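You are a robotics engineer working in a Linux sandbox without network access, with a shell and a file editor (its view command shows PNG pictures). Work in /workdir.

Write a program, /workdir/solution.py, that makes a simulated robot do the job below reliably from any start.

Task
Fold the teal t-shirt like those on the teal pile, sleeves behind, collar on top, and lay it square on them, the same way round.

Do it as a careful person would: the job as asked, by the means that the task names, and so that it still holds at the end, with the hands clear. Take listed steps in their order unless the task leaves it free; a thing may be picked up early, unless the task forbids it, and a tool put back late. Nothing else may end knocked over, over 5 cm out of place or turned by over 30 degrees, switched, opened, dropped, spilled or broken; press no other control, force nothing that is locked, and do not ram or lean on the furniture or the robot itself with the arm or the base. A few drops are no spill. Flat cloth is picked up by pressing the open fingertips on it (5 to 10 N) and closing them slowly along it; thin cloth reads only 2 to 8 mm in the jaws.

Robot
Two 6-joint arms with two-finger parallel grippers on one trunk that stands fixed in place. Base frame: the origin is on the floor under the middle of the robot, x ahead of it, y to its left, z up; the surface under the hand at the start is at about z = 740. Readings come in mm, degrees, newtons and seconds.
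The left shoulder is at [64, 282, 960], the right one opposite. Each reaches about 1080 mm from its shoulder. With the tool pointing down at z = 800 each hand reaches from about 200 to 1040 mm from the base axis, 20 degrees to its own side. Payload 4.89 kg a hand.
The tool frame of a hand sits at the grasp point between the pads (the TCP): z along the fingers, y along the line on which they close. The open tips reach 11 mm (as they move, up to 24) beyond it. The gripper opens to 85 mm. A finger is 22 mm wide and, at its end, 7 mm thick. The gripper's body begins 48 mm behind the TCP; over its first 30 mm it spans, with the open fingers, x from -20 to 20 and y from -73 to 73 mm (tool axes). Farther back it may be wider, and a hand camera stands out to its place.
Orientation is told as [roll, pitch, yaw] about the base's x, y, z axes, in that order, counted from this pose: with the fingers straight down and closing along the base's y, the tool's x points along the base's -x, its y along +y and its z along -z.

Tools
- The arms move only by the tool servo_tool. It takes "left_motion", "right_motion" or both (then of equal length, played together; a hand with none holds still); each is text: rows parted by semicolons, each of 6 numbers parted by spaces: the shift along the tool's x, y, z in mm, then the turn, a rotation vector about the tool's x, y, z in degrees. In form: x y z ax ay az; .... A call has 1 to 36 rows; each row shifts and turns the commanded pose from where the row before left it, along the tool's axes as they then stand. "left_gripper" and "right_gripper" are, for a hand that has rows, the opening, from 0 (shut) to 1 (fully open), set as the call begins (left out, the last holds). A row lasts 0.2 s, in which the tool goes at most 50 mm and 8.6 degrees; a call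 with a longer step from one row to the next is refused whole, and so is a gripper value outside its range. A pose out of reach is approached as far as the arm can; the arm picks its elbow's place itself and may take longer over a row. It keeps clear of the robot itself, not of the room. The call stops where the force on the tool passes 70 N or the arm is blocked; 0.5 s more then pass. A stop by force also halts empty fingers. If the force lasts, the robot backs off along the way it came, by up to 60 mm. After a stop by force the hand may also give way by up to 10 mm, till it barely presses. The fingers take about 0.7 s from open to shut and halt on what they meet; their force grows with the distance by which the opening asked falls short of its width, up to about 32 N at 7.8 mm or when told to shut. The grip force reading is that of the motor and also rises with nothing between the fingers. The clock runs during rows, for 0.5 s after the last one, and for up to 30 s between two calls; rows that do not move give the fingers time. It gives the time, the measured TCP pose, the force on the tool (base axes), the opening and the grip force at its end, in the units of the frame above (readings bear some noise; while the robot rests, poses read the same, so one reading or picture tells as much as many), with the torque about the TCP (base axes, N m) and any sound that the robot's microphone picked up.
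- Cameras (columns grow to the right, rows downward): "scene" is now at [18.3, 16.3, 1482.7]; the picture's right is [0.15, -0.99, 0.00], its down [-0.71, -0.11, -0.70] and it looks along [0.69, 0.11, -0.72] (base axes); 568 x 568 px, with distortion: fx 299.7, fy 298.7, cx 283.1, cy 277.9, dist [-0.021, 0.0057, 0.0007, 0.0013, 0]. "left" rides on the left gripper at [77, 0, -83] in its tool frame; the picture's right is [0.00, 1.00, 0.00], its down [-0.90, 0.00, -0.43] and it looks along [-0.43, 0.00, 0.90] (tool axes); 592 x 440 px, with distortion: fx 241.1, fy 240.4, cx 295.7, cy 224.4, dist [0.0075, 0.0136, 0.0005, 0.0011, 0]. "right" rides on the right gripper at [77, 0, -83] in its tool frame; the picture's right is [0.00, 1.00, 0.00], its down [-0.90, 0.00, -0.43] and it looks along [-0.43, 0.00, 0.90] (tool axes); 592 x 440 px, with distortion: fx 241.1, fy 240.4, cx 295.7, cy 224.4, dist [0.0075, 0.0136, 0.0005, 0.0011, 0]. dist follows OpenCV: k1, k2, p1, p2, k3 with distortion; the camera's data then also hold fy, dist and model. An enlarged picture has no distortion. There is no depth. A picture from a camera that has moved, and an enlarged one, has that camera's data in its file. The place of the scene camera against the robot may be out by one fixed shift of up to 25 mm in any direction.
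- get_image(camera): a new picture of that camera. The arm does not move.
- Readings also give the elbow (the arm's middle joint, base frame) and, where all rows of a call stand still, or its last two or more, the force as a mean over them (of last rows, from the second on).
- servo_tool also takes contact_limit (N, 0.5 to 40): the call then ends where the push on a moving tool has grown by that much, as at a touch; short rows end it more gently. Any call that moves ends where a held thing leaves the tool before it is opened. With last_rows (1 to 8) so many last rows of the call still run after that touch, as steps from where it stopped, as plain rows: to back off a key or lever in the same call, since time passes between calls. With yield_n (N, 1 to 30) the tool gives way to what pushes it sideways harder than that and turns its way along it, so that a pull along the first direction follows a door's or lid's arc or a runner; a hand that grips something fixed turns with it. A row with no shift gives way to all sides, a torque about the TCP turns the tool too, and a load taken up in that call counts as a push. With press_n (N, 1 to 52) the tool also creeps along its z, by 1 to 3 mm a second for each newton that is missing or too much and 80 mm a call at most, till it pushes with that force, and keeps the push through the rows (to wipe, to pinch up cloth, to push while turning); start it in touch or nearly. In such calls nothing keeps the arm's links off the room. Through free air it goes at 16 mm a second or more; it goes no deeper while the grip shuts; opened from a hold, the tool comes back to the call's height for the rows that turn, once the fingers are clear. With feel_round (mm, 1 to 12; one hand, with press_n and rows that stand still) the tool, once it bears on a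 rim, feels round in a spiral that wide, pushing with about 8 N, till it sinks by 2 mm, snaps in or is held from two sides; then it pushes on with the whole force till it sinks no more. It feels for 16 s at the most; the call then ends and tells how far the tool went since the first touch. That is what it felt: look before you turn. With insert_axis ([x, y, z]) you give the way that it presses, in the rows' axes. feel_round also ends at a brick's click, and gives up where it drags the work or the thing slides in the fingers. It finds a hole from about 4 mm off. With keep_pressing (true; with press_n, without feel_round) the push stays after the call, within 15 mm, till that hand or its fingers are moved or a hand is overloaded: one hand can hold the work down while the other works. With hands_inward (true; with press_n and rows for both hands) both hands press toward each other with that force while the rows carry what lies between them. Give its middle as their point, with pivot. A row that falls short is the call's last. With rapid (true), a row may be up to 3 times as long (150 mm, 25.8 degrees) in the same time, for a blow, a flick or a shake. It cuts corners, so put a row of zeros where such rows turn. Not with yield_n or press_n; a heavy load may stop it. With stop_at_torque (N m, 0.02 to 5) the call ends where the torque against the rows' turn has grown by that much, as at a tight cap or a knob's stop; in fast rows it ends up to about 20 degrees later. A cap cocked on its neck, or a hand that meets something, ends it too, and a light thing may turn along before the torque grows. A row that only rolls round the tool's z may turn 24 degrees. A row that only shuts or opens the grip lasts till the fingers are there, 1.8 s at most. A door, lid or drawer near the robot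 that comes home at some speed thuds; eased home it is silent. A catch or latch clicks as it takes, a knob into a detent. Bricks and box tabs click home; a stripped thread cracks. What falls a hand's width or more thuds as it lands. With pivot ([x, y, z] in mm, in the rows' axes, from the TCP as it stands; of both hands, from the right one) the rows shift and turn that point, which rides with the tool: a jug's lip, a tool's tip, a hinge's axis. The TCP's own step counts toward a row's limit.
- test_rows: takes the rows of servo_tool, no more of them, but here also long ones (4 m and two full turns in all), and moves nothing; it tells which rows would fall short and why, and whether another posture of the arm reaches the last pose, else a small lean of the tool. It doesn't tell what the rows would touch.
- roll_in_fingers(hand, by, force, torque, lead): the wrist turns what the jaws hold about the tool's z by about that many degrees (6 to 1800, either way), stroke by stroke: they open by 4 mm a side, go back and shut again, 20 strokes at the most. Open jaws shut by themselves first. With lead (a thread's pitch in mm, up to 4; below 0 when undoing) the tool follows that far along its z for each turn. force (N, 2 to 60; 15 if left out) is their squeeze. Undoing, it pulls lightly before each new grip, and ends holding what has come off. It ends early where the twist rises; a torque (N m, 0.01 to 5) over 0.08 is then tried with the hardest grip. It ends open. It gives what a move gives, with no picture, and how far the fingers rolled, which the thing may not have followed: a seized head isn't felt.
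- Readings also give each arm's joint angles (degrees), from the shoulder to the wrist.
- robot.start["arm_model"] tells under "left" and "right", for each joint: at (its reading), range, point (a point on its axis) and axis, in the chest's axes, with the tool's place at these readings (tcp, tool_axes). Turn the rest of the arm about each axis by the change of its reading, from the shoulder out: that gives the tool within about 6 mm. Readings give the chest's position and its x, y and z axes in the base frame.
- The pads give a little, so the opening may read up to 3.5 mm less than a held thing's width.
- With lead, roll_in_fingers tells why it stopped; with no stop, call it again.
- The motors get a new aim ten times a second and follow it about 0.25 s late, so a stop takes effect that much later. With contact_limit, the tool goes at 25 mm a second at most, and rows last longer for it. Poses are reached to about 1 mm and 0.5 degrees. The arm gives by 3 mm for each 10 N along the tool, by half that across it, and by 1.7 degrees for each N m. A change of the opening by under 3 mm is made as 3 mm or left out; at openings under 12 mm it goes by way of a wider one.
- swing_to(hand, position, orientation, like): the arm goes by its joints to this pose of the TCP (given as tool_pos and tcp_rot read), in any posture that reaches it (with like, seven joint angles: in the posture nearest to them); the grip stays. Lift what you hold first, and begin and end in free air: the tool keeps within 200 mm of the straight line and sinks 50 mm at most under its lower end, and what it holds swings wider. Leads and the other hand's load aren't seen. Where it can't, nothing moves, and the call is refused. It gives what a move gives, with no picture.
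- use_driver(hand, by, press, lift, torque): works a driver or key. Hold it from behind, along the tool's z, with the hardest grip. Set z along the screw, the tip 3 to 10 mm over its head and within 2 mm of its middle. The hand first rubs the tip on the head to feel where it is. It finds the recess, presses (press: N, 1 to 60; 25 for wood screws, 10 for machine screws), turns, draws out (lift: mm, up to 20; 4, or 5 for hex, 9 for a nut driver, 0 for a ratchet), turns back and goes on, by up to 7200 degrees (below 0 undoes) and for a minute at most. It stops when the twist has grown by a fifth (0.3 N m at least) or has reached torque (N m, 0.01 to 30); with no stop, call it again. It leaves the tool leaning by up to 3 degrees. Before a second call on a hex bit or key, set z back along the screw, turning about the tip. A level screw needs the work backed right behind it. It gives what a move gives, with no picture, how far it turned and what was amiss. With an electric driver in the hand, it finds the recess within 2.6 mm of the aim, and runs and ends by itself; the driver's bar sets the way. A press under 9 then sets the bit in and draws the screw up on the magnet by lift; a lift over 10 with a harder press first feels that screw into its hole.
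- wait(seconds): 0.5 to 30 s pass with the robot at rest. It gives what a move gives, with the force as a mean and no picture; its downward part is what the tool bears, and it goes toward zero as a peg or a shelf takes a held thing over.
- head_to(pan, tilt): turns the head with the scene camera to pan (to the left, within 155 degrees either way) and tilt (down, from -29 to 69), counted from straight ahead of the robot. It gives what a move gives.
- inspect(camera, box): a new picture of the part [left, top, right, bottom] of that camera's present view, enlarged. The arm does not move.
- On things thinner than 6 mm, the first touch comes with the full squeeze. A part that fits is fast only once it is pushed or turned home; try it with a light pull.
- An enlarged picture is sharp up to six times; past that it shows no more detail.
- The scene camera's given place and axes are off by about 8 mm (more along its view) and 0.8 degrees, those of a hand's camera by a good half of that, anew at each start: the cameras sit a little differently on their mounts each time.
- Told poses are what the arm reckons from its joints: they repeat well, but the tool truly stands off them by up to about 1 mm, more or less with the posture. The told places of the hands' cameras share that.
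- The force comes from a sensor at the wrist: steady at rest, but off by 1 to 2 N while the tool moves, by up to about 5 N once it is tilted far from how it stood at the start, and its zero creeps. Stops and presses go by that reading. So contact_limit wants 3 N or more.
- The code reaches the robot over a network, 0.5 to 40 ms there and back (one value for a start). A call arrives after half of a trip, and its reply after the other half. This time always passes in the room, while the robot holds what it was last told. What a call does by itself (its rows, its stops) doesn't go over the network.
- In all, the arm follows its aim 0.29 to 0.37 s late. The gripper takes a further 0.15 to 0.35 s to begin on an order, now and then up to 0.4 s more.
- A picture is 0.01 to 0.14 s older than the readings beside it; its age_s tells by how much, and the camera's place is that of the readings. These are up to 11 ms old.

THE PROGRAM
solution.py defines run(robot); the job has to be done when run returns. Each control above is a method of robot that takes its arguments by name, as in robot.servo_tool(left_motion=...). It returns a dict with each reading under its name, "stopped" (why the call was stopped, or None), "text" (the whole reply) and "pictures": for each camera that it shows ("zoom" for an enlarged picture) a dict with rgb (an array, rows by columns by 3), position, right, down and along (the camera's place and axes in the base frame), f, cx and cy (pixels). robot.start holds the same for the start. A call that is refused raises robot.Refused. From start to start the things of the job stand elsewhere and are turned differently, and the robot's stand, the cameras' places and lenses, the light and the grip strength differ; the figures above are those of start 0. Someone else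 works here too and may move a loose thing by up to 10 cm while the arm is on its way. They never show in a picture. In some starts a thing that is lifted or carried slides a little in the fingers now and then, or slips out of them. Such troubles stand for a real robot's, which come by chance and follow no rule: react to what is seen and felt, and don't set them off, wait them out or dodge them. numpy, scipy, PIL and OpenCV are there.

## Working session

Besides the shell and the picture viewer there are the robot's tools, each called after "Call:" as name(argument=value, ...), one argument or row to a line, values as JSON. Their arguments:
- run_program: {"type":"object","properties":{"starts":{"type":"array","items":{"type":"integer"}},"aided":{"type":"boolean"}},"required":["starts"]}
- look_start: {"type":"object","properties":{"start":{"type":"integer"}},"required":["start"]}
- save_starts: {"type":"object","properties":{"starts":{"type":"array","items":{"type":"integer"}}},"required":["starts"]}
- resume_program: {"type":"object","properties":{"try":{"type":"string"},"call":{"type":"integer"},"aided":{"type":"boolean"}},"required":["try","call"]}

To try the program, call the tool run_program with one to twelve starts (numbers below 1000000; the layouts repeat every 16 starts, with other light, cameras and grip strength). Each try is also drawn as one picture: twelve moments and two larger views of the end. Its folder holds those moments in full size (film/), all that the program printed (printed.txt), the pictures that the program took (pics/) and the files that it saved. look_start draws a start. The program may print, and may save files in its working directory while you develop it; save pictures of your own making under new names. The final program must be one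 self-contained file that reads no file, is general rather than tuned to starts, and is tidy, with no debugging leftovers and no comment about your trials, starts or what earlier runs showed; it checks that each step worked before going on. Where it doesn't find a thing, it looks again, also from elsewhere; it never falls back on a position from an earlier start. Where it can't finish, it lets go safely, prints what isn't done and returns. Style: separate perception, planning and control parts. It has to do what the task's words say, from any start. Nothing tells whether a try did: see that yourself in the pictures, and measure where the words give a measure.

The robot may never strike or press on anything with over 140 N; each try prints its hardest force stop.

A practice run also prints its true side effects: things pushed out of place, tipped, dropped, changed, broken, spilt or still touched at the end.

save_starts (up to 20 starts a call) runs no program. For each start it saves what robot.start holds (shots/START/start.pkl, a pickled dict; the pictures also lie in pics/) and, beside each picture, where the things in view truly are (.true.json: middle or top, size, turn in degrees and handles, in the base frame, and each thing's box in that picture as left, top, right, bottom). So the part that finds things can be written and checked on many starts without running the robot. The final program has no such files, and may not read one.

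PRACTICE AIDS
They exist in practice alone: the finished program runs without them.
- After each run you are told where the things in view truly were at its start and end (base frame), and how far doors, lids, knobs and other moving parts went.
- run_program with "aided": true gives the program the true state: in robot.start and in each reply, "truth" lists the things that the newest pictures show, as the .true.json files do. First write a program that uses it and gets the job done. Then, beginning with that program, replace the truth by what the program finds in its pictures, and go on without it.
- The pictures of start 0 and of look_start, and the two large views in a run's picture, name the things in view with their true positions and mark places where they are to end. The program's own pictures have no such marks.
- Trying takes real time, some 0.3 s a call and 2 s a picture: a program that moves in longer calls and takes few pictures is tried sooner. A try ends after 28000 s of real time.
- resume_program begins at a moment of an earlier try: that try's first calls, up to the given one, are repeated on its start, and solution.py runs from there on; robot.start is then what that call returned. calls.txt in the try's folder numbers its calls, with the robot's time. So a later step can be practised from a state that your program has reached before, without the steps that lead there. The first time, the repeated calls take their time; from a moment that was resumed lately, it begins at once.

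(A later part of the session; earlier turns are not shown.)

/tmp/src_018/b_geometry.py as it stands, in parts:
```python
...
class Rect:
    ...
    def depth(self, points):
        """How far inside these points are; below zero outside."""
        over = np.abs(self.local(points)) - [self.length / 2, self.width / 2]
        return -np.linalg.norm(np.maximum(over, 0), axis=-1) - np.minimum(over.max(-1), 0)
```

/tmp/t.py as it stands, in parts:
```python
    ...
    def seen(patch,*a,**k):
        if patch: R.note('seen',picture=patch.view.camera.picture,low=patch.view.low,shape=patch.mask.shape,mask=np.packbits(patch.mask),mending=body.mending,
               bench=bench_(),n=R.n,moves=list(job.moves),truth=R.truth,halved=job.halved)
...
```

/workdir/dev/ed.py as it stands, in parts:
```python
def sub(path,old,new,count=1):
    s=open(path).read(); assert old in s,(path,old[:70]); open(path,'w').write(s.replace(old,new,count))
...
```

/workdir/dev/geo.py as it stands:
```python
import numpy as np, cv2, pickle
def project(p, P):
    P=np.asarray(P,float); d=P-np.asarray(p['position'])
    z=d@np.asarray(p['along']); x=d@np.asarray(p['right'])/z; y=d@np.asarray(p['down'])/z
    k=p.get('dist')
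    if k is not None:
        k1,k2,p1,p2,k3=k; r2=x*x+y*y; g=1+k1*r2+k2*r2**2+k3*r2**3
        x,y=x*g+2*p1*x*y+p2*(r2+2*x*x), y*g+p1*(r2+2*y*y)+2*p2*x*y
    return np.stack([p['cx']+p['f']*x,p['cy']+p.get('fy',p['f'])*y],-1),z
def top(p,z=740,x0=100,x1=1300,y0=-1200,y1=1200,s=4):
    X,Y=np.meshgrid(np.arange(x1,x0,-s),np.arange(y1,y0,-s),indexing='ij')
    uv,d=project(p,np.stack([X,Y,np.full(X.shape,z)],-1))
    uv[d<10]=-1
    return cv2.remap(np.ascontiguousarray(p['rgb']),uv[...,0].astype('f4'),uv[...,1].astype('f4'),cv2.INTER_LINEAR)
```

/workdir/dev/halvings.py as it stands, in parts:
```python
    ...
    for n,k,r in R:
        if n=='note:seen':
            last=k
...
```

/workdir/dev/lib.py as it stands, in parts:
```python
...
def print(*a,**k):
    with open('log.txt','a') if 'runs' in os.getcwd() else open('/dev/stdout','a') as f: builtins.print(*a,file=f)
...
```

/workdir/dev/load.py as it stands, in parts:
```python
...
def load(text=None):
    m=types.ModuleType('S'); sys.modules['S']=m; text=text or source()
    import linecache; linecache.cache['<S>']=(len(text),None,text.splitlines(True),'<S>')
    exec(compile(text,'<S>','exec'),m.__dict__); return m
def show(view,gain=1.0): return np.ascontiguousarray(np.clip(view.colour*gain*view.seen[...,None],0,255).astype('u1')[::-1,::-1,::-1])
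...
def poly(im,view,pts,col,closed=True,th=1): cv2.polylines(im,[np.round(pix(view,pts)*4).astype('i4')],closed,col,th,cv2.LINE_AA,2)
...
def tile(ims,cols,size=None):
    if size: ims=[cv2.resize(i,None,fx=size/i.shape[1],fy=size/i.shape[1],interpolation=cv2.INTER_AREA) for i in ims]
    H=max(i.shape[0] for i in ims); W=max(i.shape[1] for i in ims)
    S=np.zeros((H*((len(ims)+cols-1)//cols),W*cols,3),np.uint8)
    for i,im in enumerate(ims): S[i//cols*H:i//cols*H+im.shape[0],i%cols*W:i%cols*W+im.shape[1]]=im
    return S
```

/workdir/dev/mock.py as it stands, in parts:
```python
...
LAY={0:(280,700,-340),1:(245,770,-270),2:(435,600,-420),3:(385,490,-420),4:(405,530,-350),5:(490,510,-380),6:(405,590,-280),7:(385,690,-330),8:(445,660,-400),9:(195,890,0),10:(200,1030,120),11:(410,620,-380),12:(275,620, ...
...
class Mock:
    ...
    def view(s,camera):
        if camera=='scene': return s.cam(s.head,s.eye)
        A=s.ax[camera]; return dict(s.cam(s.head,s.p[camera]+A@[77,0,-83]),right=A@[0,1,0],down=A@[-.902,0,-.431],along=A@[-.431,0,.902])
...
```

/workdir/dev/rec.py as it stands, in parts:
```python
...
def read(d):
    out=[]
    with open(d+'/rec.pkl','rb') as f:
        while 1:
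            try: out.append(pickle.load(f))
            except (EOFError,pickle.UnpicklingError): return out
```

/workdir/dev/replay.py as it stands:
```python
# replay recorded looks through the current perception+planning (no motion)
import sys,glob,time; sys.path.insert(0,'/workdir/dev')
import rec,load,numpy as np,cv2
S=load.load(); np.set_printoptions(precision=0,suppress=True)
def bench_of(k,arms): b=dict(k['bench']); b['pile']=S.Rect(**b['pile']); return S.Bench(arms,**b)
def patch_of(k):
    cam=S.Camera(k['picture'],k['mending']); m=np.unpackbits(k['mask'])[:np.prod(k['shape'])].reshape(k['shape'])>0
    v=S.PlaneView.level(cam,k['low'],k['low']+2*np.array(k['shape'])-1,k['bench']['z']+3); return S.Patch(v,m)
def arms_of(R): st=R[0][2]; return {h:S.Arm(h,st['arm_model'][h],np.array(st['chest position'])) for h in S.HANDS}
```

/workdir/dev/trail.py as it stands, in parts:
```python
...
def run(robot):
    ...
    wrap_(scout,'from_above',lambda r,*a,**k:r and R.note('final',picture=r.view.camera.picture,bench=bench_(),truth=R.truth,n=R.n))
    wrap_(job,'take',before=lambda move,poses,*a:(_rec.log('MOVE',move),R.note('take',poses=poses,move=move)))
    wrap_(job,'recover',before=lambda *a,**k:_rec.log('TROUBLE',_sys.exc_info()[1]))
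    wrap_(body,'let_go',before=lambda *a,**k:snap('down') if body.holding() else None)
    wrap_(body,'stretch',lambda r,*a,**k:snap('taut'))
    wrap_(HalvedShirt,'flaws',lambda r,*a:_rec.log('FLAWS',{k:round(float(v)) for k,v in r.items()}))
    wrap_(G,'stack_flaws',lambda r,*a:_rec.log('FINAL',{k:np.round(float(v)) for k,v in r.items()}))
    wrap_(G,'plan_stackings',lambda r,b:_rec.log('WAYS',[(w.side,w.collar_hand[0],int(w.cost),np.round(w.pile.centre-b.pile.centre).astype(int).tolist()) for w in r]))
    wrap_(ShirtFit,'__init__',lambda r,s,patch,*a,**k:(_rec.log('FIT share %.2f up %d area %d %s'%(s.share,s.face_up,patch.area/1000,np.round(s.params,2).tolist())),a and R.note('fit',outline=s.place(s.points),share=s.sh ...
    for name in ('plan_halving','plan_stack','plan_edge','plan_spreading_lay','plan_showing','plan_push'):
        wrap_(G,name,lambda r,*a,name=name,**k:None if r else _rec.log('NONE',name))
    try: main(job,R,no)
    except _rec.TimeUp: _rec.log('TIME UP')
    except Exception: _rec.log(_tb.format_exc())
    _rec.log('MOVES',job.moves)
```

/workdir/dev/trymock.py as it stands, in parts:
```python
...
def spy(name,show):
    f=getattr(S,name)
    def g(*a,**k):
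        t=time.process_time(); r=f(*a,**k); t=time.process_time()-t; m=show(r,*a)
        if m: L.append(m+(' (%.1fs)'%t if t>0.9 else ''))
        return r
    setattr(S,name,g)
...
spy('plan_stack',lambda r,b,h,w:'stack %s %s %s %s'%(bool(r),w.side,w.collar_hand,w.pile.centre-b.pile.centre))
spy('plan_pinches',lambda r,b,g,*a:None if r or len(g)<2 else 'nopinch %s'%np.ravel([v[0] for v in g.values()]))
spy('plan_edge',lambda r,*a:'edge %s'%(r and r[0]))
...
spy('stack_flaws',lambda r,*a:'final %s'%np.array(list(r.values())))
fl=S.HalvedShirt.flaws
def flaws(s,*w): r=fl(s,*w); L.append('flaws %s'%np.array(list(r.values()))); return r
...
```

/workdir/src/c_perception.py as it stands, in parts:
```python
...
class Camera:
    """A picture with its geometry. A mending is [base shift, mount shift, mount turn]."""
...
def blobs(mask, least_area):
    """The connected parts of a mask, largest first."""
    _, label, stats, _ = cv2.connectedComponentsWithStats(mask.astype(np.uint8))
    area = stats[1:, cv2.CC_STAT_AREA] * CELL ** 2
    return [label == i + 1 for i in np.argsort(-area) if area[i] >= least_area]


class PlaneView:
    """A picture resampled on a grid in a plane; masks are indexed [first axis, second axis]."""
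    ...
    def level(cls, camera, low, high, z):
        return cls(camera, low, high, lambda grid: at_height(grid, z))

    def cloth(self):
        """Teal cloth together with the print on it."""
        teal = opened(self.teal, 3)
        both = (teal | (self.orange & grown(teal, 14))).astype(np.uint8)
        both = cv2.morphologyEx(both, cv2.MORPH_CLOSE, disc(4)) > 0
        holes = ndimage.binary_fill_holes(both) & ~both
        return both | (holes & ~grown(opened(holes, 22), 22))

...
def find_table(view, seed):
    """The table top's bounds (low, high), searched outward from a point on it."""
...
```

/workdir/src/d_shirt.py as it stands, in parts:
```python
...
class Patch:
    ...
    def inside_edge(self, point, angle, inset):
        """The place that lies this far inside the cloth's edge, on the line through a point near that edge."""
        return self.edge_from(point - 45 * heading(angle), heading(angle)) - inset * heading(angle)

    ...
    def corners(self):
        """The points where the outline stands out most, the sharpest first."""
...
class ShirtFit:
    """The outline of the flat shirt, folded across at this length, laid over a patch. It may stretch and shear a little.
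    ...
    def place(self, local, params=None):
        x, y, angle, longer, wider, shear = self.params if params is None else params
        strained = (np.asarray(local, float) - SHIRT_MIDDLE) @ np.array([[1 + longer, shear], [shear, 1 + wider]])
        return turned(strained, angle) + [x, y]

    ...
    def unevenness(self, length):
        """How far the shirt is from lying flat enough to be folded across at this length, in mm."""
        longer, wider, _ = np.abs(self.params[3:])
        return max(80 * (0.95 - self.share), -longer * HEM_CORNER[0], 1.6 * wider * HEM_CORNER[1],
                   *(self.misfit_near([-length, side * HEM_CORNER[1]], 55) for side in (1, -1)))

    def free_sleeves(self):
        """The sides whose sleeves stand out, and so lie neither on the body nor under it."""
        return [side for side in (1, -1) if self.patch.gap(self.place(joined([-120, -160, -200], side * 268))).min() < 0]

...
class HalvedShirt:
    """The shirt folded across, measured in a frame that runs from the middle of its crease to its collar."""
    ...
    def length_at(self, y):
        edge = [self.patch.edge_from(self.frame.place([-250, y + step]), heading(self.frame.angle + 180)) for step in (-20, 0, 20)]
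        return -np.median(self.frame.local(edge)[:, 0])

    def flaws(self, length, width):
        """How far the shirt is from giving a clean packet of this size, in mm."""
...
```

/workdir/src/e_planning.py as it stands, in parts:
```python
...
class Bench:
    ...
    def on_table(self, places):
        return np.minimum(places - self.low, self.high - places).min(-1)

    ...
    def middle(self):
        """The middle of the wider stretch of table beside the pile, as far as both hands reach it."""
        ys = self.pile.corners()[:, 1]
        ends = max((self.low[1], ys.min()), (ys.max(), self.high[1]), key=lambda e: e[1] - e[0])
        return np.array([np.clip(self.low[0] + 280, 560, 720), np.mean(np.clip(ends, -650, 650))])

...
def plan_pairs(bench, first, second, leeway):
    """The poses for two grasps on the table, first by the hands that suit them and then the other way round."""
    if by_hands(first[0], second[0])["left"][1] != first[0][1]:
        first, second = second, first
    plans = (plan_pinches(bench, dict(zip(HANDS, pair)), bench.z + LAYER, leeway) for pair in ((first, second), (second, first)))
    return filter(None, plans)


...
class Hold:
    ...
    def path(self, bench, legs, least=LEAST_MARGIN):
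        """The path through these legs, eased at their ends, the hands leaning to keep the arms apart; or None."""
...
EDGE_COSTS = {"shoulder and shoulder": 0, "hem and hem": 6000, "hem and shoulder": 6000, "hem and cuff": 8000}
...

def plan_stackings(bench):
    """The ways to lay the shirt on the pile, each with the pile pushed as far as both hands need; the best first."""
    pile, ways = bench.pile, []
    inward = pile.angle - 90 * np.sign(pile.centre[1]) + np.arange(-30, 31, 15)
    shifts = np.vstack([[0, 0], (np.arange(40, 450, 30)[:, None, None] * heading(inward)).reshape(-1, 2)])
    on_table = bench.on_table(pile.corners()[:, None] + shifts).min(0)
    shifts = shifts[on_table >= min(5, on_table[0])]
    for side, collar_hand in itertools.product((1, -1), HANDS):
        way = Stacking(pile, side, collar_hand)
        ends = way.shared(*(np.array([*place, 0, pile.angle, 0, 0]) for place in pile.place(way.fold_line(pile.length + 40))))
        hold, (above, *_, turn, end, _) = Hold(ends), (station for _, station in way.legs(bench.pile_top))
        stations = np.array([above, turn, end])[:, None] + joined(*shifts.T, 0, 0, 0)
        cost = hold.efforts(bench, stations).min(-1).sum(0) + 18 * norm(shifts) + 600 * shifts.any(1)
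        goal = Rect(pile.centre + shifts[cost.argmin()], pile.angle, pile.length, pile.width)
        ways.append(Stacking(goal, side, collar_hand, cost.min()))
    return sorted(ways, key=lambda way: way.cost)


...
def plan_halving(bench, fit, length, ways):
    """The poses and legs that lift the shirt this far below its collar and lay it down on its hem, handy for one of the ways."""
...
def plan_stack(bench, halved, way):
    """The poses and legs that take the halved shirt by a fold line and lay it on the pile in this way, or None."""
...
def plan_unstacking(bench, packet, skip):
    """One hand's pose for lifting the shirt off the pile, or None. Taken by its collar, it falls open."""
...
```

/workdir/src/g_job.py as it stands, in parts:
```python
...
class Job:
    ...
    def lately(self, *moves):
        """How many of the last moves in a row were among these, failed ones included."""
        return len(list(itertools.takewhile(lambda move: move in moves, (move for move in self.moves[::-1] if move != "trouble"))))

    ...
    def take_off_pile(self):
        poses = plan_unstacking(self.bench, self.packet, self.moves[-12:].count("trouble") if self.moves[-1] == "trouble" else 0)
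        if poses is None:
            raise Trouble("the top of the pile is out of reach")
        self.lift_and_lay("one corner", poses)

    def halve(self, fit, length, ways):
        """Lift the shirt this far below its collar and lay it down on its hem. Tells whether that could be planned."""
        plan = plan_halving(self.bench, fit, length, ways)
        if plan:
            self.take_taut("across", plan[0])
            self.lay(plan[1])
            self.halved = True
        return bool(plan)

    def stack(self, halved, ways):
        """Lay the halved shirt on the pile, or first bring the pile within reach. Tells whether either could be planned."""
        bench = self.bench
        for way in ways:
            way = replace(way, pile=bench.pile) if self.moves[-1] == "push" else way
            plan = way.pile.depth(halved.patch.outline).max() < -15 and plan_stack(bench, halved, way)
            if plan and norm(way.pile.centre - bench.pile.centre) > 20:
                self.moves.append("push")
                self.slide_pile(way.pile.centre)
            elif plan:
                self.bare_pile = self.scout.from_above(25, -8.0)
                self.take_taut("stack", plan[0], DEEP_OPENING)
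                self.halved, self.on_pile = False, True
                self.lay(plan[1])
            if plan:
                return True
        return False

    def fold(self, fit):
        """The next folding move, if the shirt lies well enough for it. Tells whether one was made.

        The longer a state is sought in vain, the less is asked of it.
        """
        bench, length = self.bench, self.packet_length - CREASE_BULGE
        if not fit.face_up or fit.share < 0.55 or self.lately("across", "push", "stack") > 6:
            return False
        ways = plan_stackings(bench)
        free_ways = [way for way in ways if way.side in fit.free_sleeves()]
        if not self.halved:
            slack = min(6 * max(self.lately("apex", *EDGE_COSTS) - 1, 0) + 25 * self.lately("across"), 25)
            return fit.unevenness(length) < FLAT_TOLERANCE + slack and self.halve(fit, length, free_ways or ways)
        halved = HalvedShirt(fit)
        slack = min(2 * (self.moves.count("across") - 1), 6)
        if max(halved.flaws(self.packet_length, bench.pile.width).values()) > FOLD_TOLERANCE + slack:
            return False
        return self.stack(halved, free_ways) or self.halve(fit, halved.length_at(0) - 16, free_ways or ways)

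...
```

```bash
cd /workdir; cat dev/lib.py | head -60; cat dev/finals.py dev/corners.py; ls runs/018_start50 runs/018_start50/pics | head -40
```

```text
"""development helpers"""
import time, pickle, os
import numpy as np, cv2
from scipy.spatial.transform import Rotation as Rot
from geo import project, top
import builtins
def print(*a,**k):
    with open('log.txt','a') if 'runs' in os.getcwd() else open('/dev/stdout','a') as f: builtins.print(*a,file=f)
R0=np.diag([-1.,1,-1]); HANDS=('left','right'); SIDE={'left':1,'right':-1}
def ori(rpy): return Rot.from_euler('xyz',rpy,degrees=True).as_matrix()@R0
def tool(yaw=0,tilt=0,heading=0):
    h=np.radians(heading)
    return Rot.from_rotvec(-np.radians(tilt)*np.array([-np.sin(h),np.cos(h),0])).as_matrix()@ori([0,0,yaw])
def tip(w):
    s=-0.0993+w/114.3
    return 11+57.15*(np.sqrt(1-s*s)-0.765)
def ik(hand,p,R):
    """joint angles or None; also stretch"""
    s=SIDE[hand]; M=np.array([1,s,1.]); p=np.asarray(p)*M; z=R[:,2]*M; x=R[:,0]*M
    w=p-242*z-np.array([60,420,960.]); r=np.hypot(w[0],w[1])
    if r<140: return None,9999
    phi=np.arctan2(w[1],w[0])+np.arcsin(134/r)
    u=np.array([np.cos(phi),np.sin(phi),0]); n=np.array([-u[1],u[0],0])
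    a=np.cross(z,n); a/=np.linalg.norm(a)
    w1=w-100*a; X,Z=w1@u,w1[2]; d=np.hypot(X,Z)
    c=(d*d-425**2-392**2)/(2*425*392)
    if abs(c)>1: return None,d
    q4=np.arccos(c); q2=np.arctan2(X,Z)-np.arctan2(392*np.sin(q4),425+392*np.cos(q4))
    q5=(np.degrees(q2+q4-np.arctan2(a@u,a[2]))+90+76)%360-76
    q6=np.degrees(np.arccos(z@n)); q7=np.degrees(np.arctan2(np.cross(-a,x)@-z,-a@x))
    return np.array([-np.degrees(phi),np.degrees(q2),np.degrees(q4),q5,q6,q7]),d
def rows(p,R,way):
    out=[]
    for q,S in way:
        out.append(list(R.T@(q-p))+list(Rot.from_matrix(R.T@S).as_rotvec(degrees=True)));p,R=q,S
    return ';'.join(' '.join('%.3f'%v for v in r) for r in out)
def V(*a): return np.array(a,float)
class Dev:
    def __init__(s,robot):
        s.robot=robot; s.r=robot.start; s.truth=robot.start.get('truth'); s.n=0; s.t0=time.time(); s.k=0
        if 'left_tool_pos' not in s.r: s.call('wait',seconds=0.5)
    def call(s,name,**k):
        t=time.time(); r=getattr(s.robot,name)(**k); s.n+=1
        if 'left_tool_pos' in r: s.r=r
        if r.get('truth'): s.truth=r['truth']
        m='#%d %s real %.0f/%.0f t=%s'%(s.n,name,time.time()-t,time.time()-s.t0,r.get('clock'))
        if name=='servo_tool':
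            for h in HANDS:
                if h+'_motion' in k: m+=' | %s %s F%s w%.1f g%.0f'%(h[0].upper(),np.round(r[h+'_tool_pos']).astype(int).tolist(),r.get(h+'_mean force',r[h+'_contact_force']),r[h+'_gripper_width'],r[h+'_finger_force'])
        if r.get('stopped'): m+=' STOP '+r['stopped'][:75]
        if name not in('get_image','inspect'): print(m,flush=True)
        return r
    def pose(s,h): return np.array(s.r[h+'_tool_pos']),ori(s.r[h+'_tcp_rot'])
    def shirt(s):
        t=[t for t in s.truth if t['name']=='teal t-shirt']
        return t[0] if t else None
    def go(s,*legs,step=48,hold=0,grip=None,**k):
        """legs: dicts hand->(p,R or None); optional key 'n' or 'step'"""
        hands=[h for h in HANDS if any(h in l for l in legs) or (grip and h in grip)]
        cur={h:s.pose(h) for h in hands}; way={h:[] for h in hands}; rapid=False
# finals.py run_glob : rectified top views of the loaded pile with the true slab drawn in
import sys; sys.path.insert(0,'/workdir/dev')
from replay import *
ims=[]
for d in sorted(sum((glob.glob('/workdir/runs/'+g) for g in sys.argv[1].split(',')),[])):
    R=rec.read(d); arms=arms_of(R); F=[k for n,k,r in R if n=='note:final']; takes=[k for n,k,r in R if n=='note:take' and k['move']=='stack']
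    for bare,loaded,tk in zip(F[::2],F[1::2],takes):
        b=bench_of(loaded,arms); slabs=[t for t in (bare['truth'] or []) if t['name'].startswith('folded')]
        if slabs: t=max(slabs,key=lambda t:t['centre'][2]); T=S.Rect(np.array(t['centre'][:2],float),S.wrap(t['yaw']+90,180),372,286)
        else: T=S.Rect(b.pile.centre,b.pile.angle,372,286)
        out=[]
        for k,z in ((bare,b.pile_top-8),(loaded,b.pile_top+8)):
            cam=S.Camera(k['picture']); v=S.PlaneView(cam,(-260,-220),(260,220),lambda g:S.at_height(T.place(g),z)); p=S.Patch.largest(v,np.abs(v.grid[...,1])>(165 if k is bare else 215)); o=p.outline
            out.append((v,p,[o[:,0].min(),o[:,0].max(),o[:,1].min(),o[:,1].max()]))
        sh=[t for t in (loaded['truth'] or []) if t['name']=='teal t-shirt']
        ch=min(tk['poses'],key=lambda h:0) 
        print(d[-7:],'est',T.local(b.pile.centre),'%.1f'%(b.pile.angle-T.angle),'%.0fx%.0f'%(b.pile.length,b.pile.width),'bare',np.array(out[0][2]),out[0][1].logo,'loaded',np.array(out[1][2]),out[1][1].logo,
              *(['mid',T.local(sh[0]['centre'][:2]),'neck',T.local(sh[0]['neck'][:2]),np.array(sh[0].get('size',0)),sh[0].get('yaw')] if sh else []))
        v,p,_=out[1]; im=load.show(v,1.3); load.poly(im,v,S.Rect(np.zeros(2),0,372,286).corners(),(0,0,255)); load.poly(im,v,out[0][1].outline,(0,255,255))
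        im=cv2.resize(im,None,fx=2,fy=2); cv2.putText(im,d[-7:],(3,14),0,.5,(0,0,0),1); ims.append(im)
cv2.imwrite('/tmp/o.png',load.tile(ims,4 if len(ims)<9 else 6,None if len(ims)<9 else 310))
import sys; sys.path.insert(0,'/workdir/dev')
from replay import *
for d in sorted(glob.glob('/workdir/runs/'+sys.argv[1])):
    R=rec.read(d); arms=arms_of(R); F=[k for n,k,r in R if n=='note:final']
    for bare,k in zip(F[::2],F[1::2]):
        b=bench_of(k,arms); slabs=[t for t in (k['truth']+bare['truth']) if t['name'].startswith('folded') and t['centre'][2]>760]
        if slabs: t=slabs[0]; T=S.Rect(np.array(t['centre'][:2],float),S.wrap(t['yaw']+90,180),372,286)
        else: T=b.pile
        t=[t for t in k['truth'] if t['name']=='teal t-shirt'][0]; c=T.local(np.array(t['corners'])[:,:2]); c=c[np.argsort(S.bearing(c))]
        print(d[-2:],'T' if slabs else 'e',*c,'own',*T.local(np.array(t['own_corners'])[:,:2]),'neck',T.local(t['neck'][:2]))
runs/018_start50:
calls.txt
film
film.png
log.txt
pics
printed.txt
rec.pkl
solution.py

runs/018_start50/pics:
000_left.json
000_left.png
000_right.json
000_right.png
000_scene.json
000_scene.png
003_scene.json
003_scene.png
008_scene.json
008_scene.png
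009_zoom.json
009_zoom.png
010_zoom.json
010_zoom.png
019_scene.json
019_scene.png
020_zoom.json
020_zoom.png
021_zoom.json
021_zoom.png
027_scene.json
027_scene.png
028_zoom.json
028_zoom.png
029_zoom.json
029_zoom.png
031_scene.json
031_scene.png
032_zoom.json
```

```bash
cd /workdir; export OMP_NUM_THREADS=1; cat > /tmp/odd.py <<'E'
import sys; sys.path.insert(0,'/workdir/dev')
from replay import *
ims=[]
for d,n in (('018_start50',182),('010_start41',96),('018_start53',165),('018_start52',204)):
    R=rec.read('/workdir/runs/'+d); arms=arms_of(R)
    k=[k for name,k,r in R if name=='note:seen' and k['n']==n][0]
    b=bench_of(k,arms); patch=patch_of(k); hv=k.get('halved',False)
    fit=S.ShirtFit(patch,b.pile.length+8 if hv else np.inf)
    print(d,n,k['moves'],'table',b.low,b.high,'pile',b.pile,'share %.2f'%fit.share,fit.face_up,fit.params[:3],'free',fit.free_sleeves())
    ways=S.plan_stackings(b); print('  ways',[(w.side,w.collar_hand,int(w.cost),w.pile.centre) for w in ways])
    if hv:
        h=S.HalvedShirt(fit); print('  flaws',{a:round(float(v)) for a,v in h.flaws(b.pile.length+8,b.pile.width).items()})
        for w in ways: print('   ',w.side,w.collar_hand,w.pile.depth(patch.outline).max(),bool(S.plan_stack(b,h,w)))
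    else:
        L=b.pile.length
        ends=[(fit.patch.inside_edge(fit.place([-L,side*235]),fit.angle+90*side,22),fit.angle) for side in (1,-1)]
        print('  ends',ends,'pairs',len(list(S.plan_pairs(b,*ends,15))),'unev',fit.unevenness(L))
    v=S.PlaneView.level(patch.view.camera,(100,-900),(1250,1100),743); im=load.show(v,1.3); load.poly(im,v,fit.place(fit.points),(0,255,255)); load.poly(im,v,b.pile.corners(),(0,0,255))
    load.poly(im,v,[b.low,[b.low[0],b.high[1]],b.high,[b.high[0],b.low[1]]],(255,0,0)); ims.append(im)
cv2.imwrite('/tmp/o.png',load.tile(ims,2,700))
E
python3 /tmp/odd.py
```

```text
018_start50 182 ['one corner', 'ends', 'apex', 'across', 'ends', 'hem and hem', 'shoulder and shoulder', 'apex'] table [ 444. -908.] [1174.  574.] pile Rect(centre=array([ 758., -586.]), angle=np.float64(-14.379317585238653), length=np.float64(355.8016335004189), width=np.float64(277.4241159334138)) share 0.80 True [647. 184. 257.] free [1, -1]
  ways [(-1, 'right', 6749, array([ 699., -374.])), (1, 'right', 7210, array([ 699., -374.])), (-1, 'left', 13108, array([ 658., -230.])), (1, 'left', 13545, array([ 658., -230.]))]
  ends [(array([864., 162.]), np.float64(257.1577691773262)), (array([436., 257.]), np.float64(257.1577691773262))] pairs 0 unev 11.742971887550198
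010_start41 96 ['one corner', 'ends', 'apex'] table [ 100. -614.] [924. 874.] pile Rect(centre=array([ 476., -149.]), angle=np.float64(4.9822536290865855), length=np.float64(361.3315702528521), width=np.float64(279.6603758886657)) share 0.83 True [536. 375.  80.] free [1, -1]
  ways [(1, 'right', 353, array([ 476., -149.])), (-1, 'right', 368, array([ 476., -149.])), (1, 'left', 605, array([ 476., -149.])), (-1, 'left', 636, array([ 476., -149.]))]
  ends [(array([320., 377.]), np.float64(80.11624659555136)), (array([744., 312.]), np.float64(80.11624659555136))] pairs 0 unev 28.138126532079404
018_start53 165 ['one corner', 'ends', 'apex', 'trouble', 'one corner', 'ends', 'apex', 'across'] table [ 492. -956.] [1234.  476.] pile Rect(centre=array([ 820., -525.]), angle=np.float64(-0.5222376085144447), length=np.float64(356.97685766651824), width=np.float64(279.46880034473753)) share 0.74 True [797. 200. 229.] free [1, -1]
  ways [(-1, 'right', 7042, array([ 697., -307.])), (1, 'right', 7986, array([ 697., -307.])), (1, 'left', 11518, array([ 712., -108.])), (-1, 'left', 11700, array([ 712., -108.]))]
  flaws {'too long': -3, 'too short': 11, 'askew': 6, 'gathered': -2, 'hem out': 3}
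    -1 right 3.7790356793898354 True
    1 right 3.7790356793898354 True
    1 left 139.42553682518053 False
    -1 left 139.42553682518053 False
018_start52 204 ['one corner', 'ends', 'apex', 'apex', 'trouble', 'apex', 'across', 'ends', 'apex', 'across'] table [ 390. -826.] [1118.  526.] pile Rect(centre=array([ 712., -517.]), angle=np.float64(-21.03035795074652), length=np.float64(354.67366181575676), width=np.float64(277.955500302632)) share 0.76 True [429. 100.  -2.] free [1, -1]
  ways [(-1, 'right', 4769, array([ 692., -388.])), (1, 'right', 5387, array([ 696., -418.])), (-1, 'left', 10933, array([ 654., -151.])), (1, 'left', 11176, array([ 664., -211.]))]
  flaws {'too long': -3, 'too short': 16, 'askew': 10, 'gathered': -4, 'hem out': -12}
    -1 right 9.976427719764757 True
    1 right -14.666087559646302 True
    -1 left 138.3858789103987 False
    1 left 123.06895751207074 True
```

View /tmp/o.png

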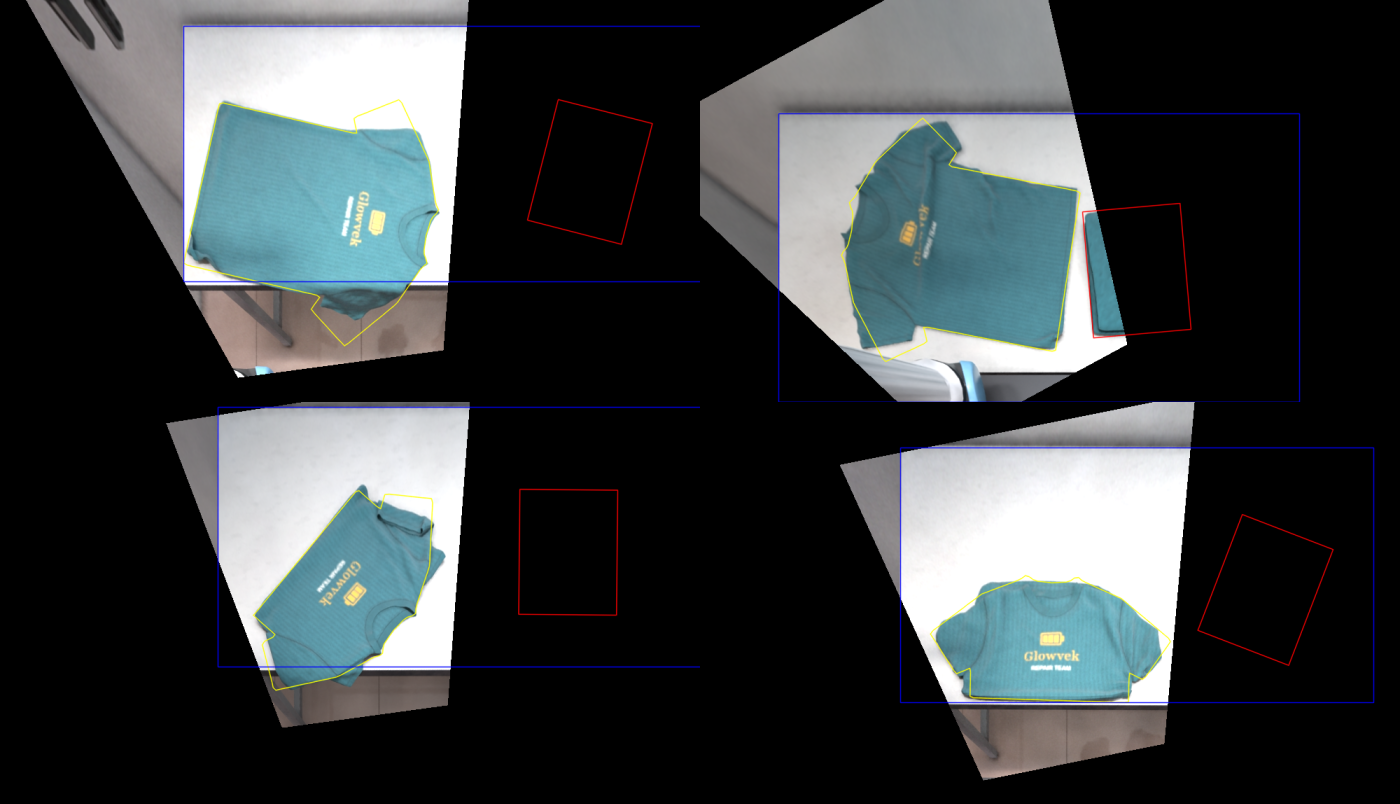

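```bash
cd /workdir; export OMP_NUM_THREADS=1; cat dev/ed.py; grep -n "LAY *=" dev/mock.py dev/lib.py | cut -c1-400; cat > /tmp/e1.py <<'E'
import sys; sys.path.insert(0,'/workdir/dev')
from ed import *
sub(E,'''def plan_stackings(bench):
    """The ways to lay the shirt on the pile, each with the pile pushed as far as both hands need; the best first."""''','''def plan_stackings(bench, cloth=None):
    """The ways to lay the shirt on the pile, the best first.

    For each the pile is pushed as far as both hands need, but not against the outline of this cloth.
    """''')
sub(E,'''    shifts = shifts[on_table >= min(5, on_table[0])]
''','''    shifts = shifts[on_table >= min(5, on_table[0])]
    if cloth is not None:
        shifts = shifts[(pile.depth(cloth[::4, None] - shifts).max(0) < -22) | ~shifts.any(1)]
''')
sub(J,'''plan = way.pile.depth(halved.patch.outline).max() < -15 and plan_stack(bench, halved, way)''','''plan = plan_stack(bench, halved, way)''')
sub(J,'''        ways = plan_stackings(bench)
        free_ways = [way for way in ways if way.side in fit.free_sleeves()]
        if not self.halved:
            slack = min(6 * max(self.lately("apex", *EDGE_COSTS) - 1, 0) + 25 * self.lately("across"), 25)
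            return fit.unevenness(length) < FLAT_TOLERANCE + slack and self.halve(fit, length, free_ways or ways)
''','''        if not self.halved:
            slack = min(6 * max(self.lately("apex", *EDGE_COSTS) - 1, 0) + 25 * self.lately("across"), 25)
            return fit.unevenness(length) < FLAT_TOLERANCE + slack and self.halve(fit, length)
''')
sub(J,'''        return self.stack(halved, free_ways) or self.halve(fit, halved.length_at(0) - 16, free_ways or ways)''',
'''        ways = [way for way in plan_stackings(bench, fit.patch.outline) if way.side in fit.free_sleeves()]
        return self.stack(halved, ways) or self.halve(fit, halved.length_at(0) - 16)''')
sub(J,'''    def halve(self, fit, length, ways):''','''    def halve(self, fit, length):''')
sub(J,'''        plan = plan_halving(self.bench, fit, length, ways)
''','''        ways = plan_stackings(self.bench)
        plan = plan_halving(self.bench, fit, length, [way for way in ways if way.side in fit.free_sleeves()] or ways)
''')
sub(J,'''        poses = plan_unstacking(self.bench, self.packet, self.moves[-12:].count("trouble") if self.moves[-1] == "trouble" else 0)
''','''        failures = self.moves[-12:].count("trouble") if self.moves[-1:] == ["trouble"] else 0
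        poses = plan_unstacking(self.bench, self.packet, failures)
''')
E
python3 /tmp/e1.py; cat > /tmp/tab.py <<'E'
import sys; sys.path.insert(0,'/workdir/dev')
from replay import *
import mock
for d in sorted(glob.glob('/workdir/runs/018_*')+glob.glob('/workdir/runs/010_*')):
    R=rec.read(d); no=int(d.split('start')[-1]); seen=[k for n,k,r in R if n=='note:seen'][0]; b=bench_of(seen,arms_of(R)); out=[]
    i0=[i for i,(n,k,r) in enumerate(R) if n=='note:seen'][0]
    pics=[r['pictures']['scene'] for n,k,r in R[:i0] if n=='get_image' and 'scene' in r['pictures']]
    v=S.PlaneView.level(S.Camera(pics[0]),S.ROOM_LOW,S.ROOM_HIGH,740); p=S.blobs(v.cloth(),30000)
    out.append(np.ravel(S.find_table(v,v.grid[p[0]].mean(0))))
    v=S.PlaneView.level(S.Camera(pics[-1],seen['mending']),S.ROOM_LOW,S.ROOM_HIGH,b.z)
    out.append(np.ravel(S.find_table(v,b.middle())))
    print(no,mock.LAY[no%16][:2],*out,'was',b.low,b.high)
E
python3 /tmp/tab.py
```

```text
def sub(path,old,new,count=1):
    s=open(path).read(); assert old in s,(path,old[:70]); open(path,'w').write(s.replace(old,new,count))
def between(path,a,b,new):
    s=open(path).read(); i=s.index(a); j=s.index(b,i) if b else len(s); open(path,'w').write(s[:i]+new+s[j:])
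A,G,C,D,E,F,J=('/workdir/src/'+n+'.py' for n in 'a_head b_geometry c_perception d_shirt e_planning f_control g_job'.split())
dev/mock.py:4:LAY={0:(280,700,-340),1:(245,770,-270),2:(435,600,-420),3:(385,490,-420),4:(405,530,-350),5:(490,510,-380),6:(405,590,-280),7:(385,690,-330),8:(445,660,-400),9:(195,890,0),10:(200,1030,120),11:(410,620,-380),12:(275,620,-360),13:(450,470,-420),14:(240,850,-190),15:(295,690,-240)}
dev/lib.py:106:LAY={0:(280,700,-340),1:(245,770,-270),2:(435,600,-420),3:(385,490,-420),4:(405,530,-350),5:(490,510,-380),6:(405,590,-280),7:(385,690,-330),8:(445,660,-400),9:(195,890,0),10:(200,1030,120),11:(410,620,-380),12:(275,620,-360),13:(450,470,-420),14:(240,850,-190),15:(295,690,-240)}
32 (280, 700) [ 314. -814. 1070.  704.] [ 290. -750. 1026.  676.] was [ 290. -762.] [1026.  676.]
33 (245, 770) [ 246. -770. 1002.  752.] [ 240. -760.  972.  724.] was [ 240. -760.] [974. 724.]
34 (435, 600) [ 456. -886. 1188.  600.] [ 444. -908. 1170.  572.] was [ 444. -908.] [1170.  572.]
35 (385, 490) [ 410. -982. 1148.  498.] [  392. -1004.  1120.   474.] was [  392. -1006.] [1122.  474.]
36 (405, 530) [ 402. -968. 1154.  546.] [ 392. -958. 1124.  524.] was [ 392. -934.] [1124.  524.]
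37 (490, 510) [  504. -1052.  1260.   482.] [  492. -1012.  1228.   476.] was [  492. -1012.] [1228.  476.]
38 (405, 590) [ 406. -926. 1160.  590.] [ 392. -908. 1122.  574.] was [ 392. -908.] [1124.  574.]
39 (385, 690) [ 404. -840. 1156.  678.] [ 392. -808. 1122.  674.] was [ 392. -812.] [1124.  674.]
40 (445, 660) [ 448. -878. 1184.  618.] [ 444. -860. 1172.  624.] was [ 444. -860.] [1172.  624.]
41 (195, 890) [ 212. -628.  962.  892.] [ 194. -614.  924.  872.] was [ 100. -614.] [924. 874.]
42 (200, 1030) [ 170. -522.  908.  988.] [ 194. -418.  924.  972.] was [ 192. -420.] [924. 972.]
46 (240, 850) [ 252. -688. 1008.  836.] [ 242. -664.  976.  824.] was [ 242. -664.] [976. 824.]
48 (280, 700) [ 296. -866. 1066.  688.] [ 294. -778. 1026.  674.] was [ 292. -778.] [1028.  674.]
49 (245, 770) [ 242. -782.  996.  744.] [ 242. -620.  976.  724.] was [ 242. -620.] [978. 726.]
50 (435, 600) [ 456. -910. 1206.  602.] [ 444. -908. 1172.  574.] was [ 444. -908.] [1174.  574.]
51 (385, 490) [  394. -1024.  1124.   474.] [  392. -1006.  1120.   476.] was [  392. -1008.] [1122.  476.]
52 (405, 530) [ 392. -972. 1126.  530.] [ 392. -832. 1118.  526.] was [ 390. -826.] [1118.  526.]
53 (490, 510) [  502. -1030.  1280.   512.] [ 492. -996. 1232.  474.] was [ 492. -956.] [1234.  476.]
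54 (405, 590) [ 400. -908. 1146.  590.] [ 392. -902. 1116.  574.] was [ 390. -902.] [1118.  576.]
55 (385, 690) [ 390. -802. 1112.  672.] [ 394. -810. 1116.  672.] was [ 394. -810.] [1116.  674.]
56 (445, 660) [ 478. -880. 1236.  650.] [ 442. -862. 1172.  624.] was [ 442. -862.] [1172.  624.]
57 (195, 890) [ 194. -622.  942.  896.] [ 194. -614.  928.  874.] was [ 194. -524.] [928. 874.]
58 (200, 1030) [ 210. -528.  956.  980.] [ 192. -514.  922.  974.] was [ 100. -428.] [922. 974.]
59 (410, 620) [ 398. -850. 1134.  648.] [ 392. -862. 1122.  622.] was [ 392. -862.] [1124.  624.]
```

```bash
cd /workdir; ls runs/018_start48/film; python3 - <<'E'
import cv2,glob,sys
sys.path.insert(0,'/workdir/dev'); import load
ims=[]
for s in (48,49,53,56):
    fs=sorted(glob.glob(f'/workdir/runs/018_start{s}/film/*'))
    print(fs[-3:], cv2.imread(fs[-1]).shape)
E
```

```text
00_0s.png
01_21s.png
02_42s.png
03_54s.png
04_79s.png
05_101s.png
06_131s.png
07_152s.png
08_178s.png
09_190s.png
10_231s.png
11_240s.png
['/workdir/runs/018_start48/film/09_190s.png', '/workdir/runs/018_start48/film/10_231s.png', '/workdir/runs/018_start48/film/11_240s.png'] (400, 640, 3)
['/workdir/runs/018_start49/film/09_173s.png', '/workdir/runs/018_start49/film/10_197s.png', '/workdir/runs/018_start49/film/11_219s.png'] (400, 640, 3)
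['/workdir/runs/018_start53/film/09_292s.png', '/workdir/runs/018_start53/film/10_316s.png', '/workdir/runs/018_start53/film/11_350s.png'] (400, 640, 3)
['/workdir/runs/018_start56/film/09_195s.png', '/workdir/runs/018_start56/film/10_240s.png', '/workdir/runs/018_start56/film/11_252s.png'] (400, 640, 3)
```

View /workdir/runs/018_start49/film.png

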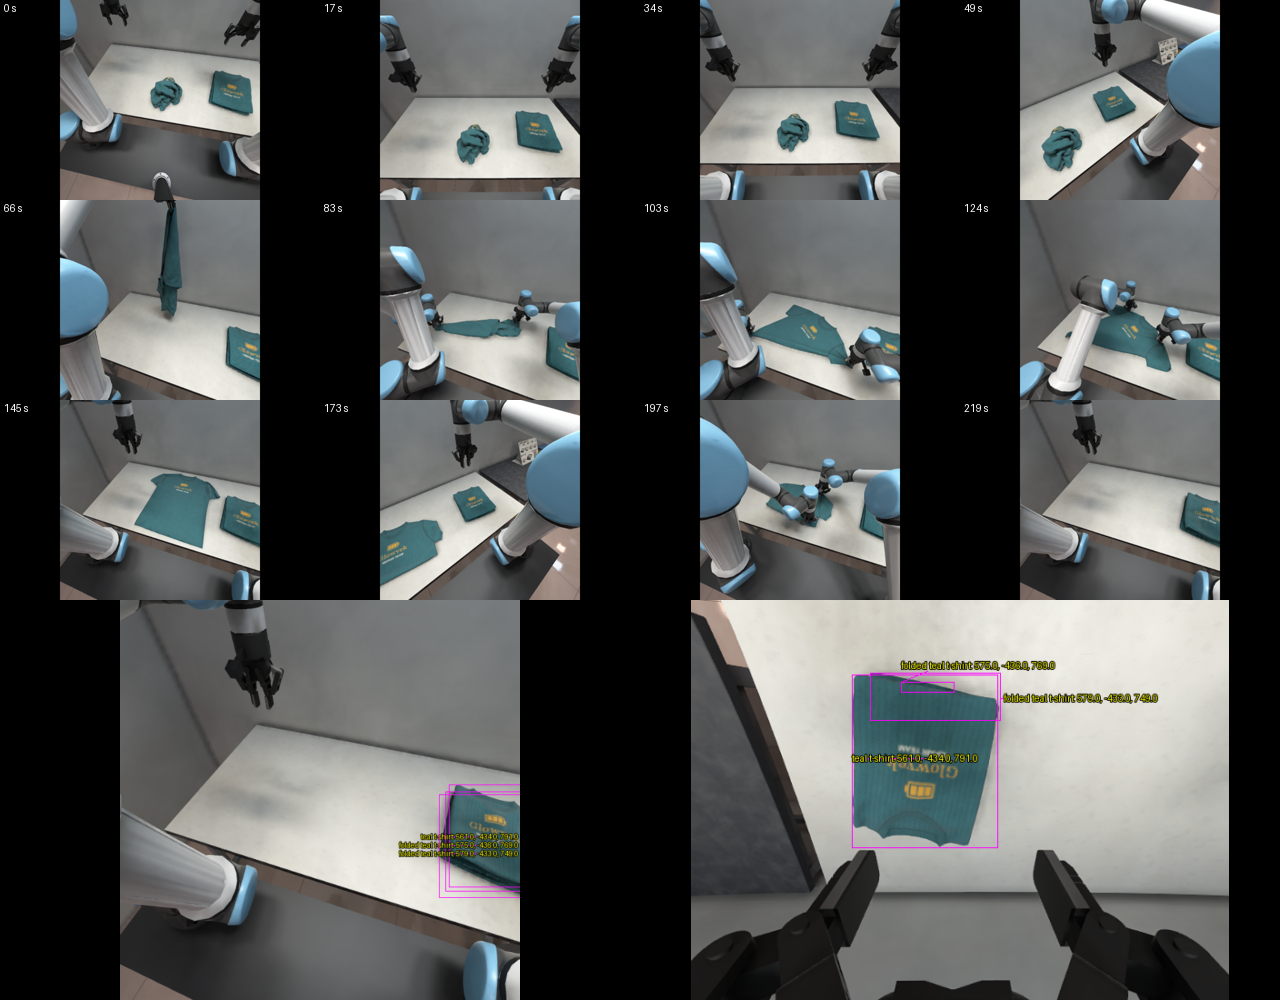

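```bash
cd /workdir; export OMP_NUM_THREADS=1; (timeout 500 python3 dev/trymock.py 0 0 2 5 9 2>&1 | cut -c1-420 > /tmp/m1.txt &  timeout 500 python3 dev/trymock.py heap 10 13 2>&1 | cut -c1-600 > /tmp/m2.txt; wait); cat /tmp/m1.txt /tmp/m2.txt
```

```text
0 280 ['shoulder and shoulder', 'shoulder and shoulder', 'shoulder and shoulder', 'shoulder and shoulder', 'across', 'push', 'stack'] clock 198 real 41 x -163..194 y -154..194 neck [178.  20.] pile moved 2 [] 0 
     nopinch [843. -46. 844. 332.]; edge shoulder and shoulder; lay [915.  40.  90.]; nopinch [898. -97. 891. 234.]; edge shoulder and shoulder; lay [947.   8.  90.]; nopinch [ 925. -164.  931.  164.]; edge shoulder and shoulder; lay [947.   8.  90.]; nopinch [ 939. -145.  928.  181.]; edge shoulder and shoulder; lay [947.   8.  90.]; nopinch [ 605. -224.  620.  201.]; halve [403. 168.  90.]; flaws [-11.  25.  10.   
Not done: the shirt on the pile is sticking out.
Not done: the shirt on the pile is off the middle.
2 435 ['shoulder and shoulder', 'shoulder and shoulder', 'shoulder and shoulder', 'hem and shoulder', 'apex', 'across', 'push', 'stack'] clock 222 real 61 x -230..207 y -139..160 neck [191.  18.] pile moved 2 [] 0 
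     nopinch [1000. -124.  995.  254.]; edge shoulder and shoulder; lay [1037.   40.   90.]; nopinch [1006. -151. 1029.  228.]; edge shoulder and shoulder; lay [1005.   40.  100.]; nopinch [1028.  -93.  986.  174.]; edge shoulder and shoulder; lay [621. 264. 170.]; nopinch [ 717. -392.  753.  219.]; edge hem and shoulder (1.0s); lay [877. -56.  90.]; nopinch [ 429.  177.  518. -295.]; nopinch [ 518. -295.  429.  177.
Not done: the shirt isn't folded and on the pile.
5 490 ['shoulder and shoulder', 'shoulder and shoulder', 'shoulder and shoulder', 'one corner', 'ends', 'hem and shoulder', 'hem and shoulder', 'shoulder and shoulder', 'apex', 'apex'] clock 217 real 67 x -336..147 y 265..775 neck [ 21. 524.] pile moved 0 [] 0 
     nopinch [1049.  -87. 1050.  293.]; edge shoulder and shoulder; lay [1063.    8.   90.]; nopinch [1049. -132. 1042.  197.]; edge shoulder and shoulder; lay [1063.    8.   90.]; nopinch [1045. -164. 1053.  157.]; nopinch [ 506.  244. 1053.  157.]; nopinch [1053.  157.  506.  244.]; edge shoulder and shoulder; lay [1063.    8.   90.]; nopinch [ 570.  187.  491. -110.]; nopinch [ 491. -110.  570.  187.]; nopinch [ 5
9 195 ['shoulder and shoulder', 'shoulder and shoulder', 'hem and shoulder', 'hem and shoulder', 'across', 'stack'] clock 197 real 47 x -164..188 y -284..134 neck [ 170. -115.] pile moved 1 [] 0 
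     push ('left', array([   0., -145.])); nopinch [759. 293. 757. 673.]; edge shoulder and shoulder; lay [863. 106.  90.]; nopinch [855. -34. 847. 292.]; nopinch [303. 334. 847. 292.]; edge shoulder and shoulder (2.1s); lay [863. 170. 100.] (1.7s); nopinch [872.  13. 826. 315.]; edge hem and shoulder (1.2s); lay [319. 266.  90.]; nopinch [686. -58. 774. 500.]; nopinch [825.  16. 774. 500.]; edge hem and shoulder (1.
Not done: the shirt isn't folded and on the pile.
10 200 ['one corner', 'trouble', 'one corner', 'trouble', 'one corner', 'ends', 'apex', 'apex', 'hem and hem', 'shoulder and shoulder', 'across', 'across'] clock 252 real 52 x -84..363 y 48..615 neck [323. 365.] pile moved 0 ['t=182 margin -34 [[696, 591, 867, 0, 0, 0], [331, 506, 861, -86, 11, 47]]', 't=183 margin -19 [[675, 564, 924, 0, 0, 0], [350, 414, 919, -86, 10, 37]]'] 2 
     push ('left', array([  -0., -193.])); TROUBLE ['one corner'] the fingers caught no cloth; TROUBLE ['one corner'] the fingers caught no cloth; lay [293.  10.  90.]; lay [805. 234. 100.]; lay [837. 330.  90.]; edge None; lay [869. 202.  90.]; nopinch [451. 545. 869. 430.]; nopinch [369. -30. 451. 545.]; edge hem and hem; lay [517. 618.   0.]; nopinch [305. 300. 731. 291.]; nopinch [731. 291. 305. 300.]; halve None; edge shoulder and shoulder; lay [293. 362.  80.] (1.5s); nopinch [566.  76. 655. 492.]; halve [581. 330. 160.]; flaws [-2.  4.  2.  2.  4.]; nopinch [606. -19. 707. 244.]; stack 
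Not done: the shirt on the pile is off the middle.
13 450 ['one corner', 'ends', 'apex', 'hem and hem', 'hem and hem', 'hem and shoulder', 'hem and cuff', 'trouble', 'across', 'push', 'stack'] clock 248 real 59 x -196..192 y -141..157 neck [166.  68.] pile moved 1 [] 0 
     lay [541. 392.  90.]; lay [893.   8.  80.]; lay [989.   8.  90.]; nopinch [ 970. -199.  947.  234.]; edge hem and hem; lay [1085.    8.   90.]; nopinch [1056. -207. 1054.  226.]; nopinch [1056. -207.  484. -128.]; edge hem and hem; lay [1085.    8.   90.]; nopinch [1053. -210. 1056.  221.]; nopinch [1053. -210.  482. -130.]; edge hem and shoulder; lay [477. -88.  90.]; nopinch [ 934. -339.  494. -363.]; nopinch [ 494. -363.  536.  224.]; nopinch [ 934. -339.  996.  122.]; edge hem and cuff (1.1s); TROUBLE ['hem and cuff'] the fingers caught no cloth; halve [605. 232.  60.]; flaws [-6. 28.
```

```bash
cd /workdir; export OMP_NUM_THREADS=1; python3 - <<'E'
import re
s=open('dev/trymock.py').read()
if 'unevenness' not in s:
    s=s.replace("fl=S.HalvedShirt.flaws","un=S.ShirtFit.unevenness\ndef unev(s,l): r=un(s,l); L.append('u%.0f %s'%(r,s.params[3:5]*100)); return r\nS.ShirtFit.unevenness=unev\nfl=S.HalvedShirt.flaws")
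    s=s.replace("spy('plan_pinches'","if os.environ.get('V'): spy('plan_pinches'")
    open('dev/trymock.py','w').write(s)
E
(timeout 500 python3 dev/trymock.py 0 0 2>&1 | cut -c1-620 > /tmp/m1.txt &  timeout 500 python3 dev/trymock.py 0 5 2>&1 | cut -c1-700 > /tmp/m2.txt; wait); cat /tmp/m1.txt /tmp/m2.txt; cp /tmp/mock5.png /tmp/o.png
```

```text
0 280 ['shoulder and shoulder', 'shoulder and shoulder', 'shoulder and shoulder', 'shoulder and shoulder', 'across', 'push', 'stack'] clock 198 real 46 x -163..194 y -154..194 neck [178.  20.] pile moved 2 [] 0 
     u41 [-6. -2.]; edge shoulder and shoulder; lay [915.  40.  90.]; u41 [-6.  0.]; edge shoulder and shoulder; lay [947.   8.  90.]; u41 [-6. -0.]; edge shoulder and shoulder; lay [947.   8.  90.]; u41 [-6. -1.]; edge shoulder and shoulder; lay [947.   8.  90.]; u26 [-1. -1.]; halve [403. 168.  90.]; flaws [-11.  25.  10.   1.   4.]; stack True -1 right [-33.  95.]; push ('right', array([-33.,  95.])); flaws [-9. 24. 11.  1.  3.]; stack True -1 right [0. 0.]; final [ 7. -5. 19.  3.]; push ('right', array([ 32., -92.]))
Not done: the shirt isn't folded and on the pile.
5 490 ['shoulder and shoulder', 'shoulder and shoulder', 'shoulder and shoulder', 'one corner', 'ends', 'hem and shoulder', 'hem and shoulder', 'shoulder and shoulder', 'apex', 'apex'] clock 217 real 69 x -336..147 y 265..775 neck [ 21. 524.] pile moved 0 [] 0 
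     u41 [-6. -1.]; edge shoulder and shoulder; lay [1063.    8.   90.]; edge shoulder and shoulder; lay [1063.    8.   90.]; edge shoulder and shoulder; lay [1063.    8.   90.]; lay [ 615. -312.   90.]; lay [1031.   40.   90.]; edge hem and shoulder (1.2s); lay [967.  40. 110.]; edge hem and shoulder; lay [1031.    8.  100.]; edge shoulder and shoulder; lay [1063.  -88.  100.]; lay [967.  72.  80.]; edge None; lay [935.   8.  90.]
```

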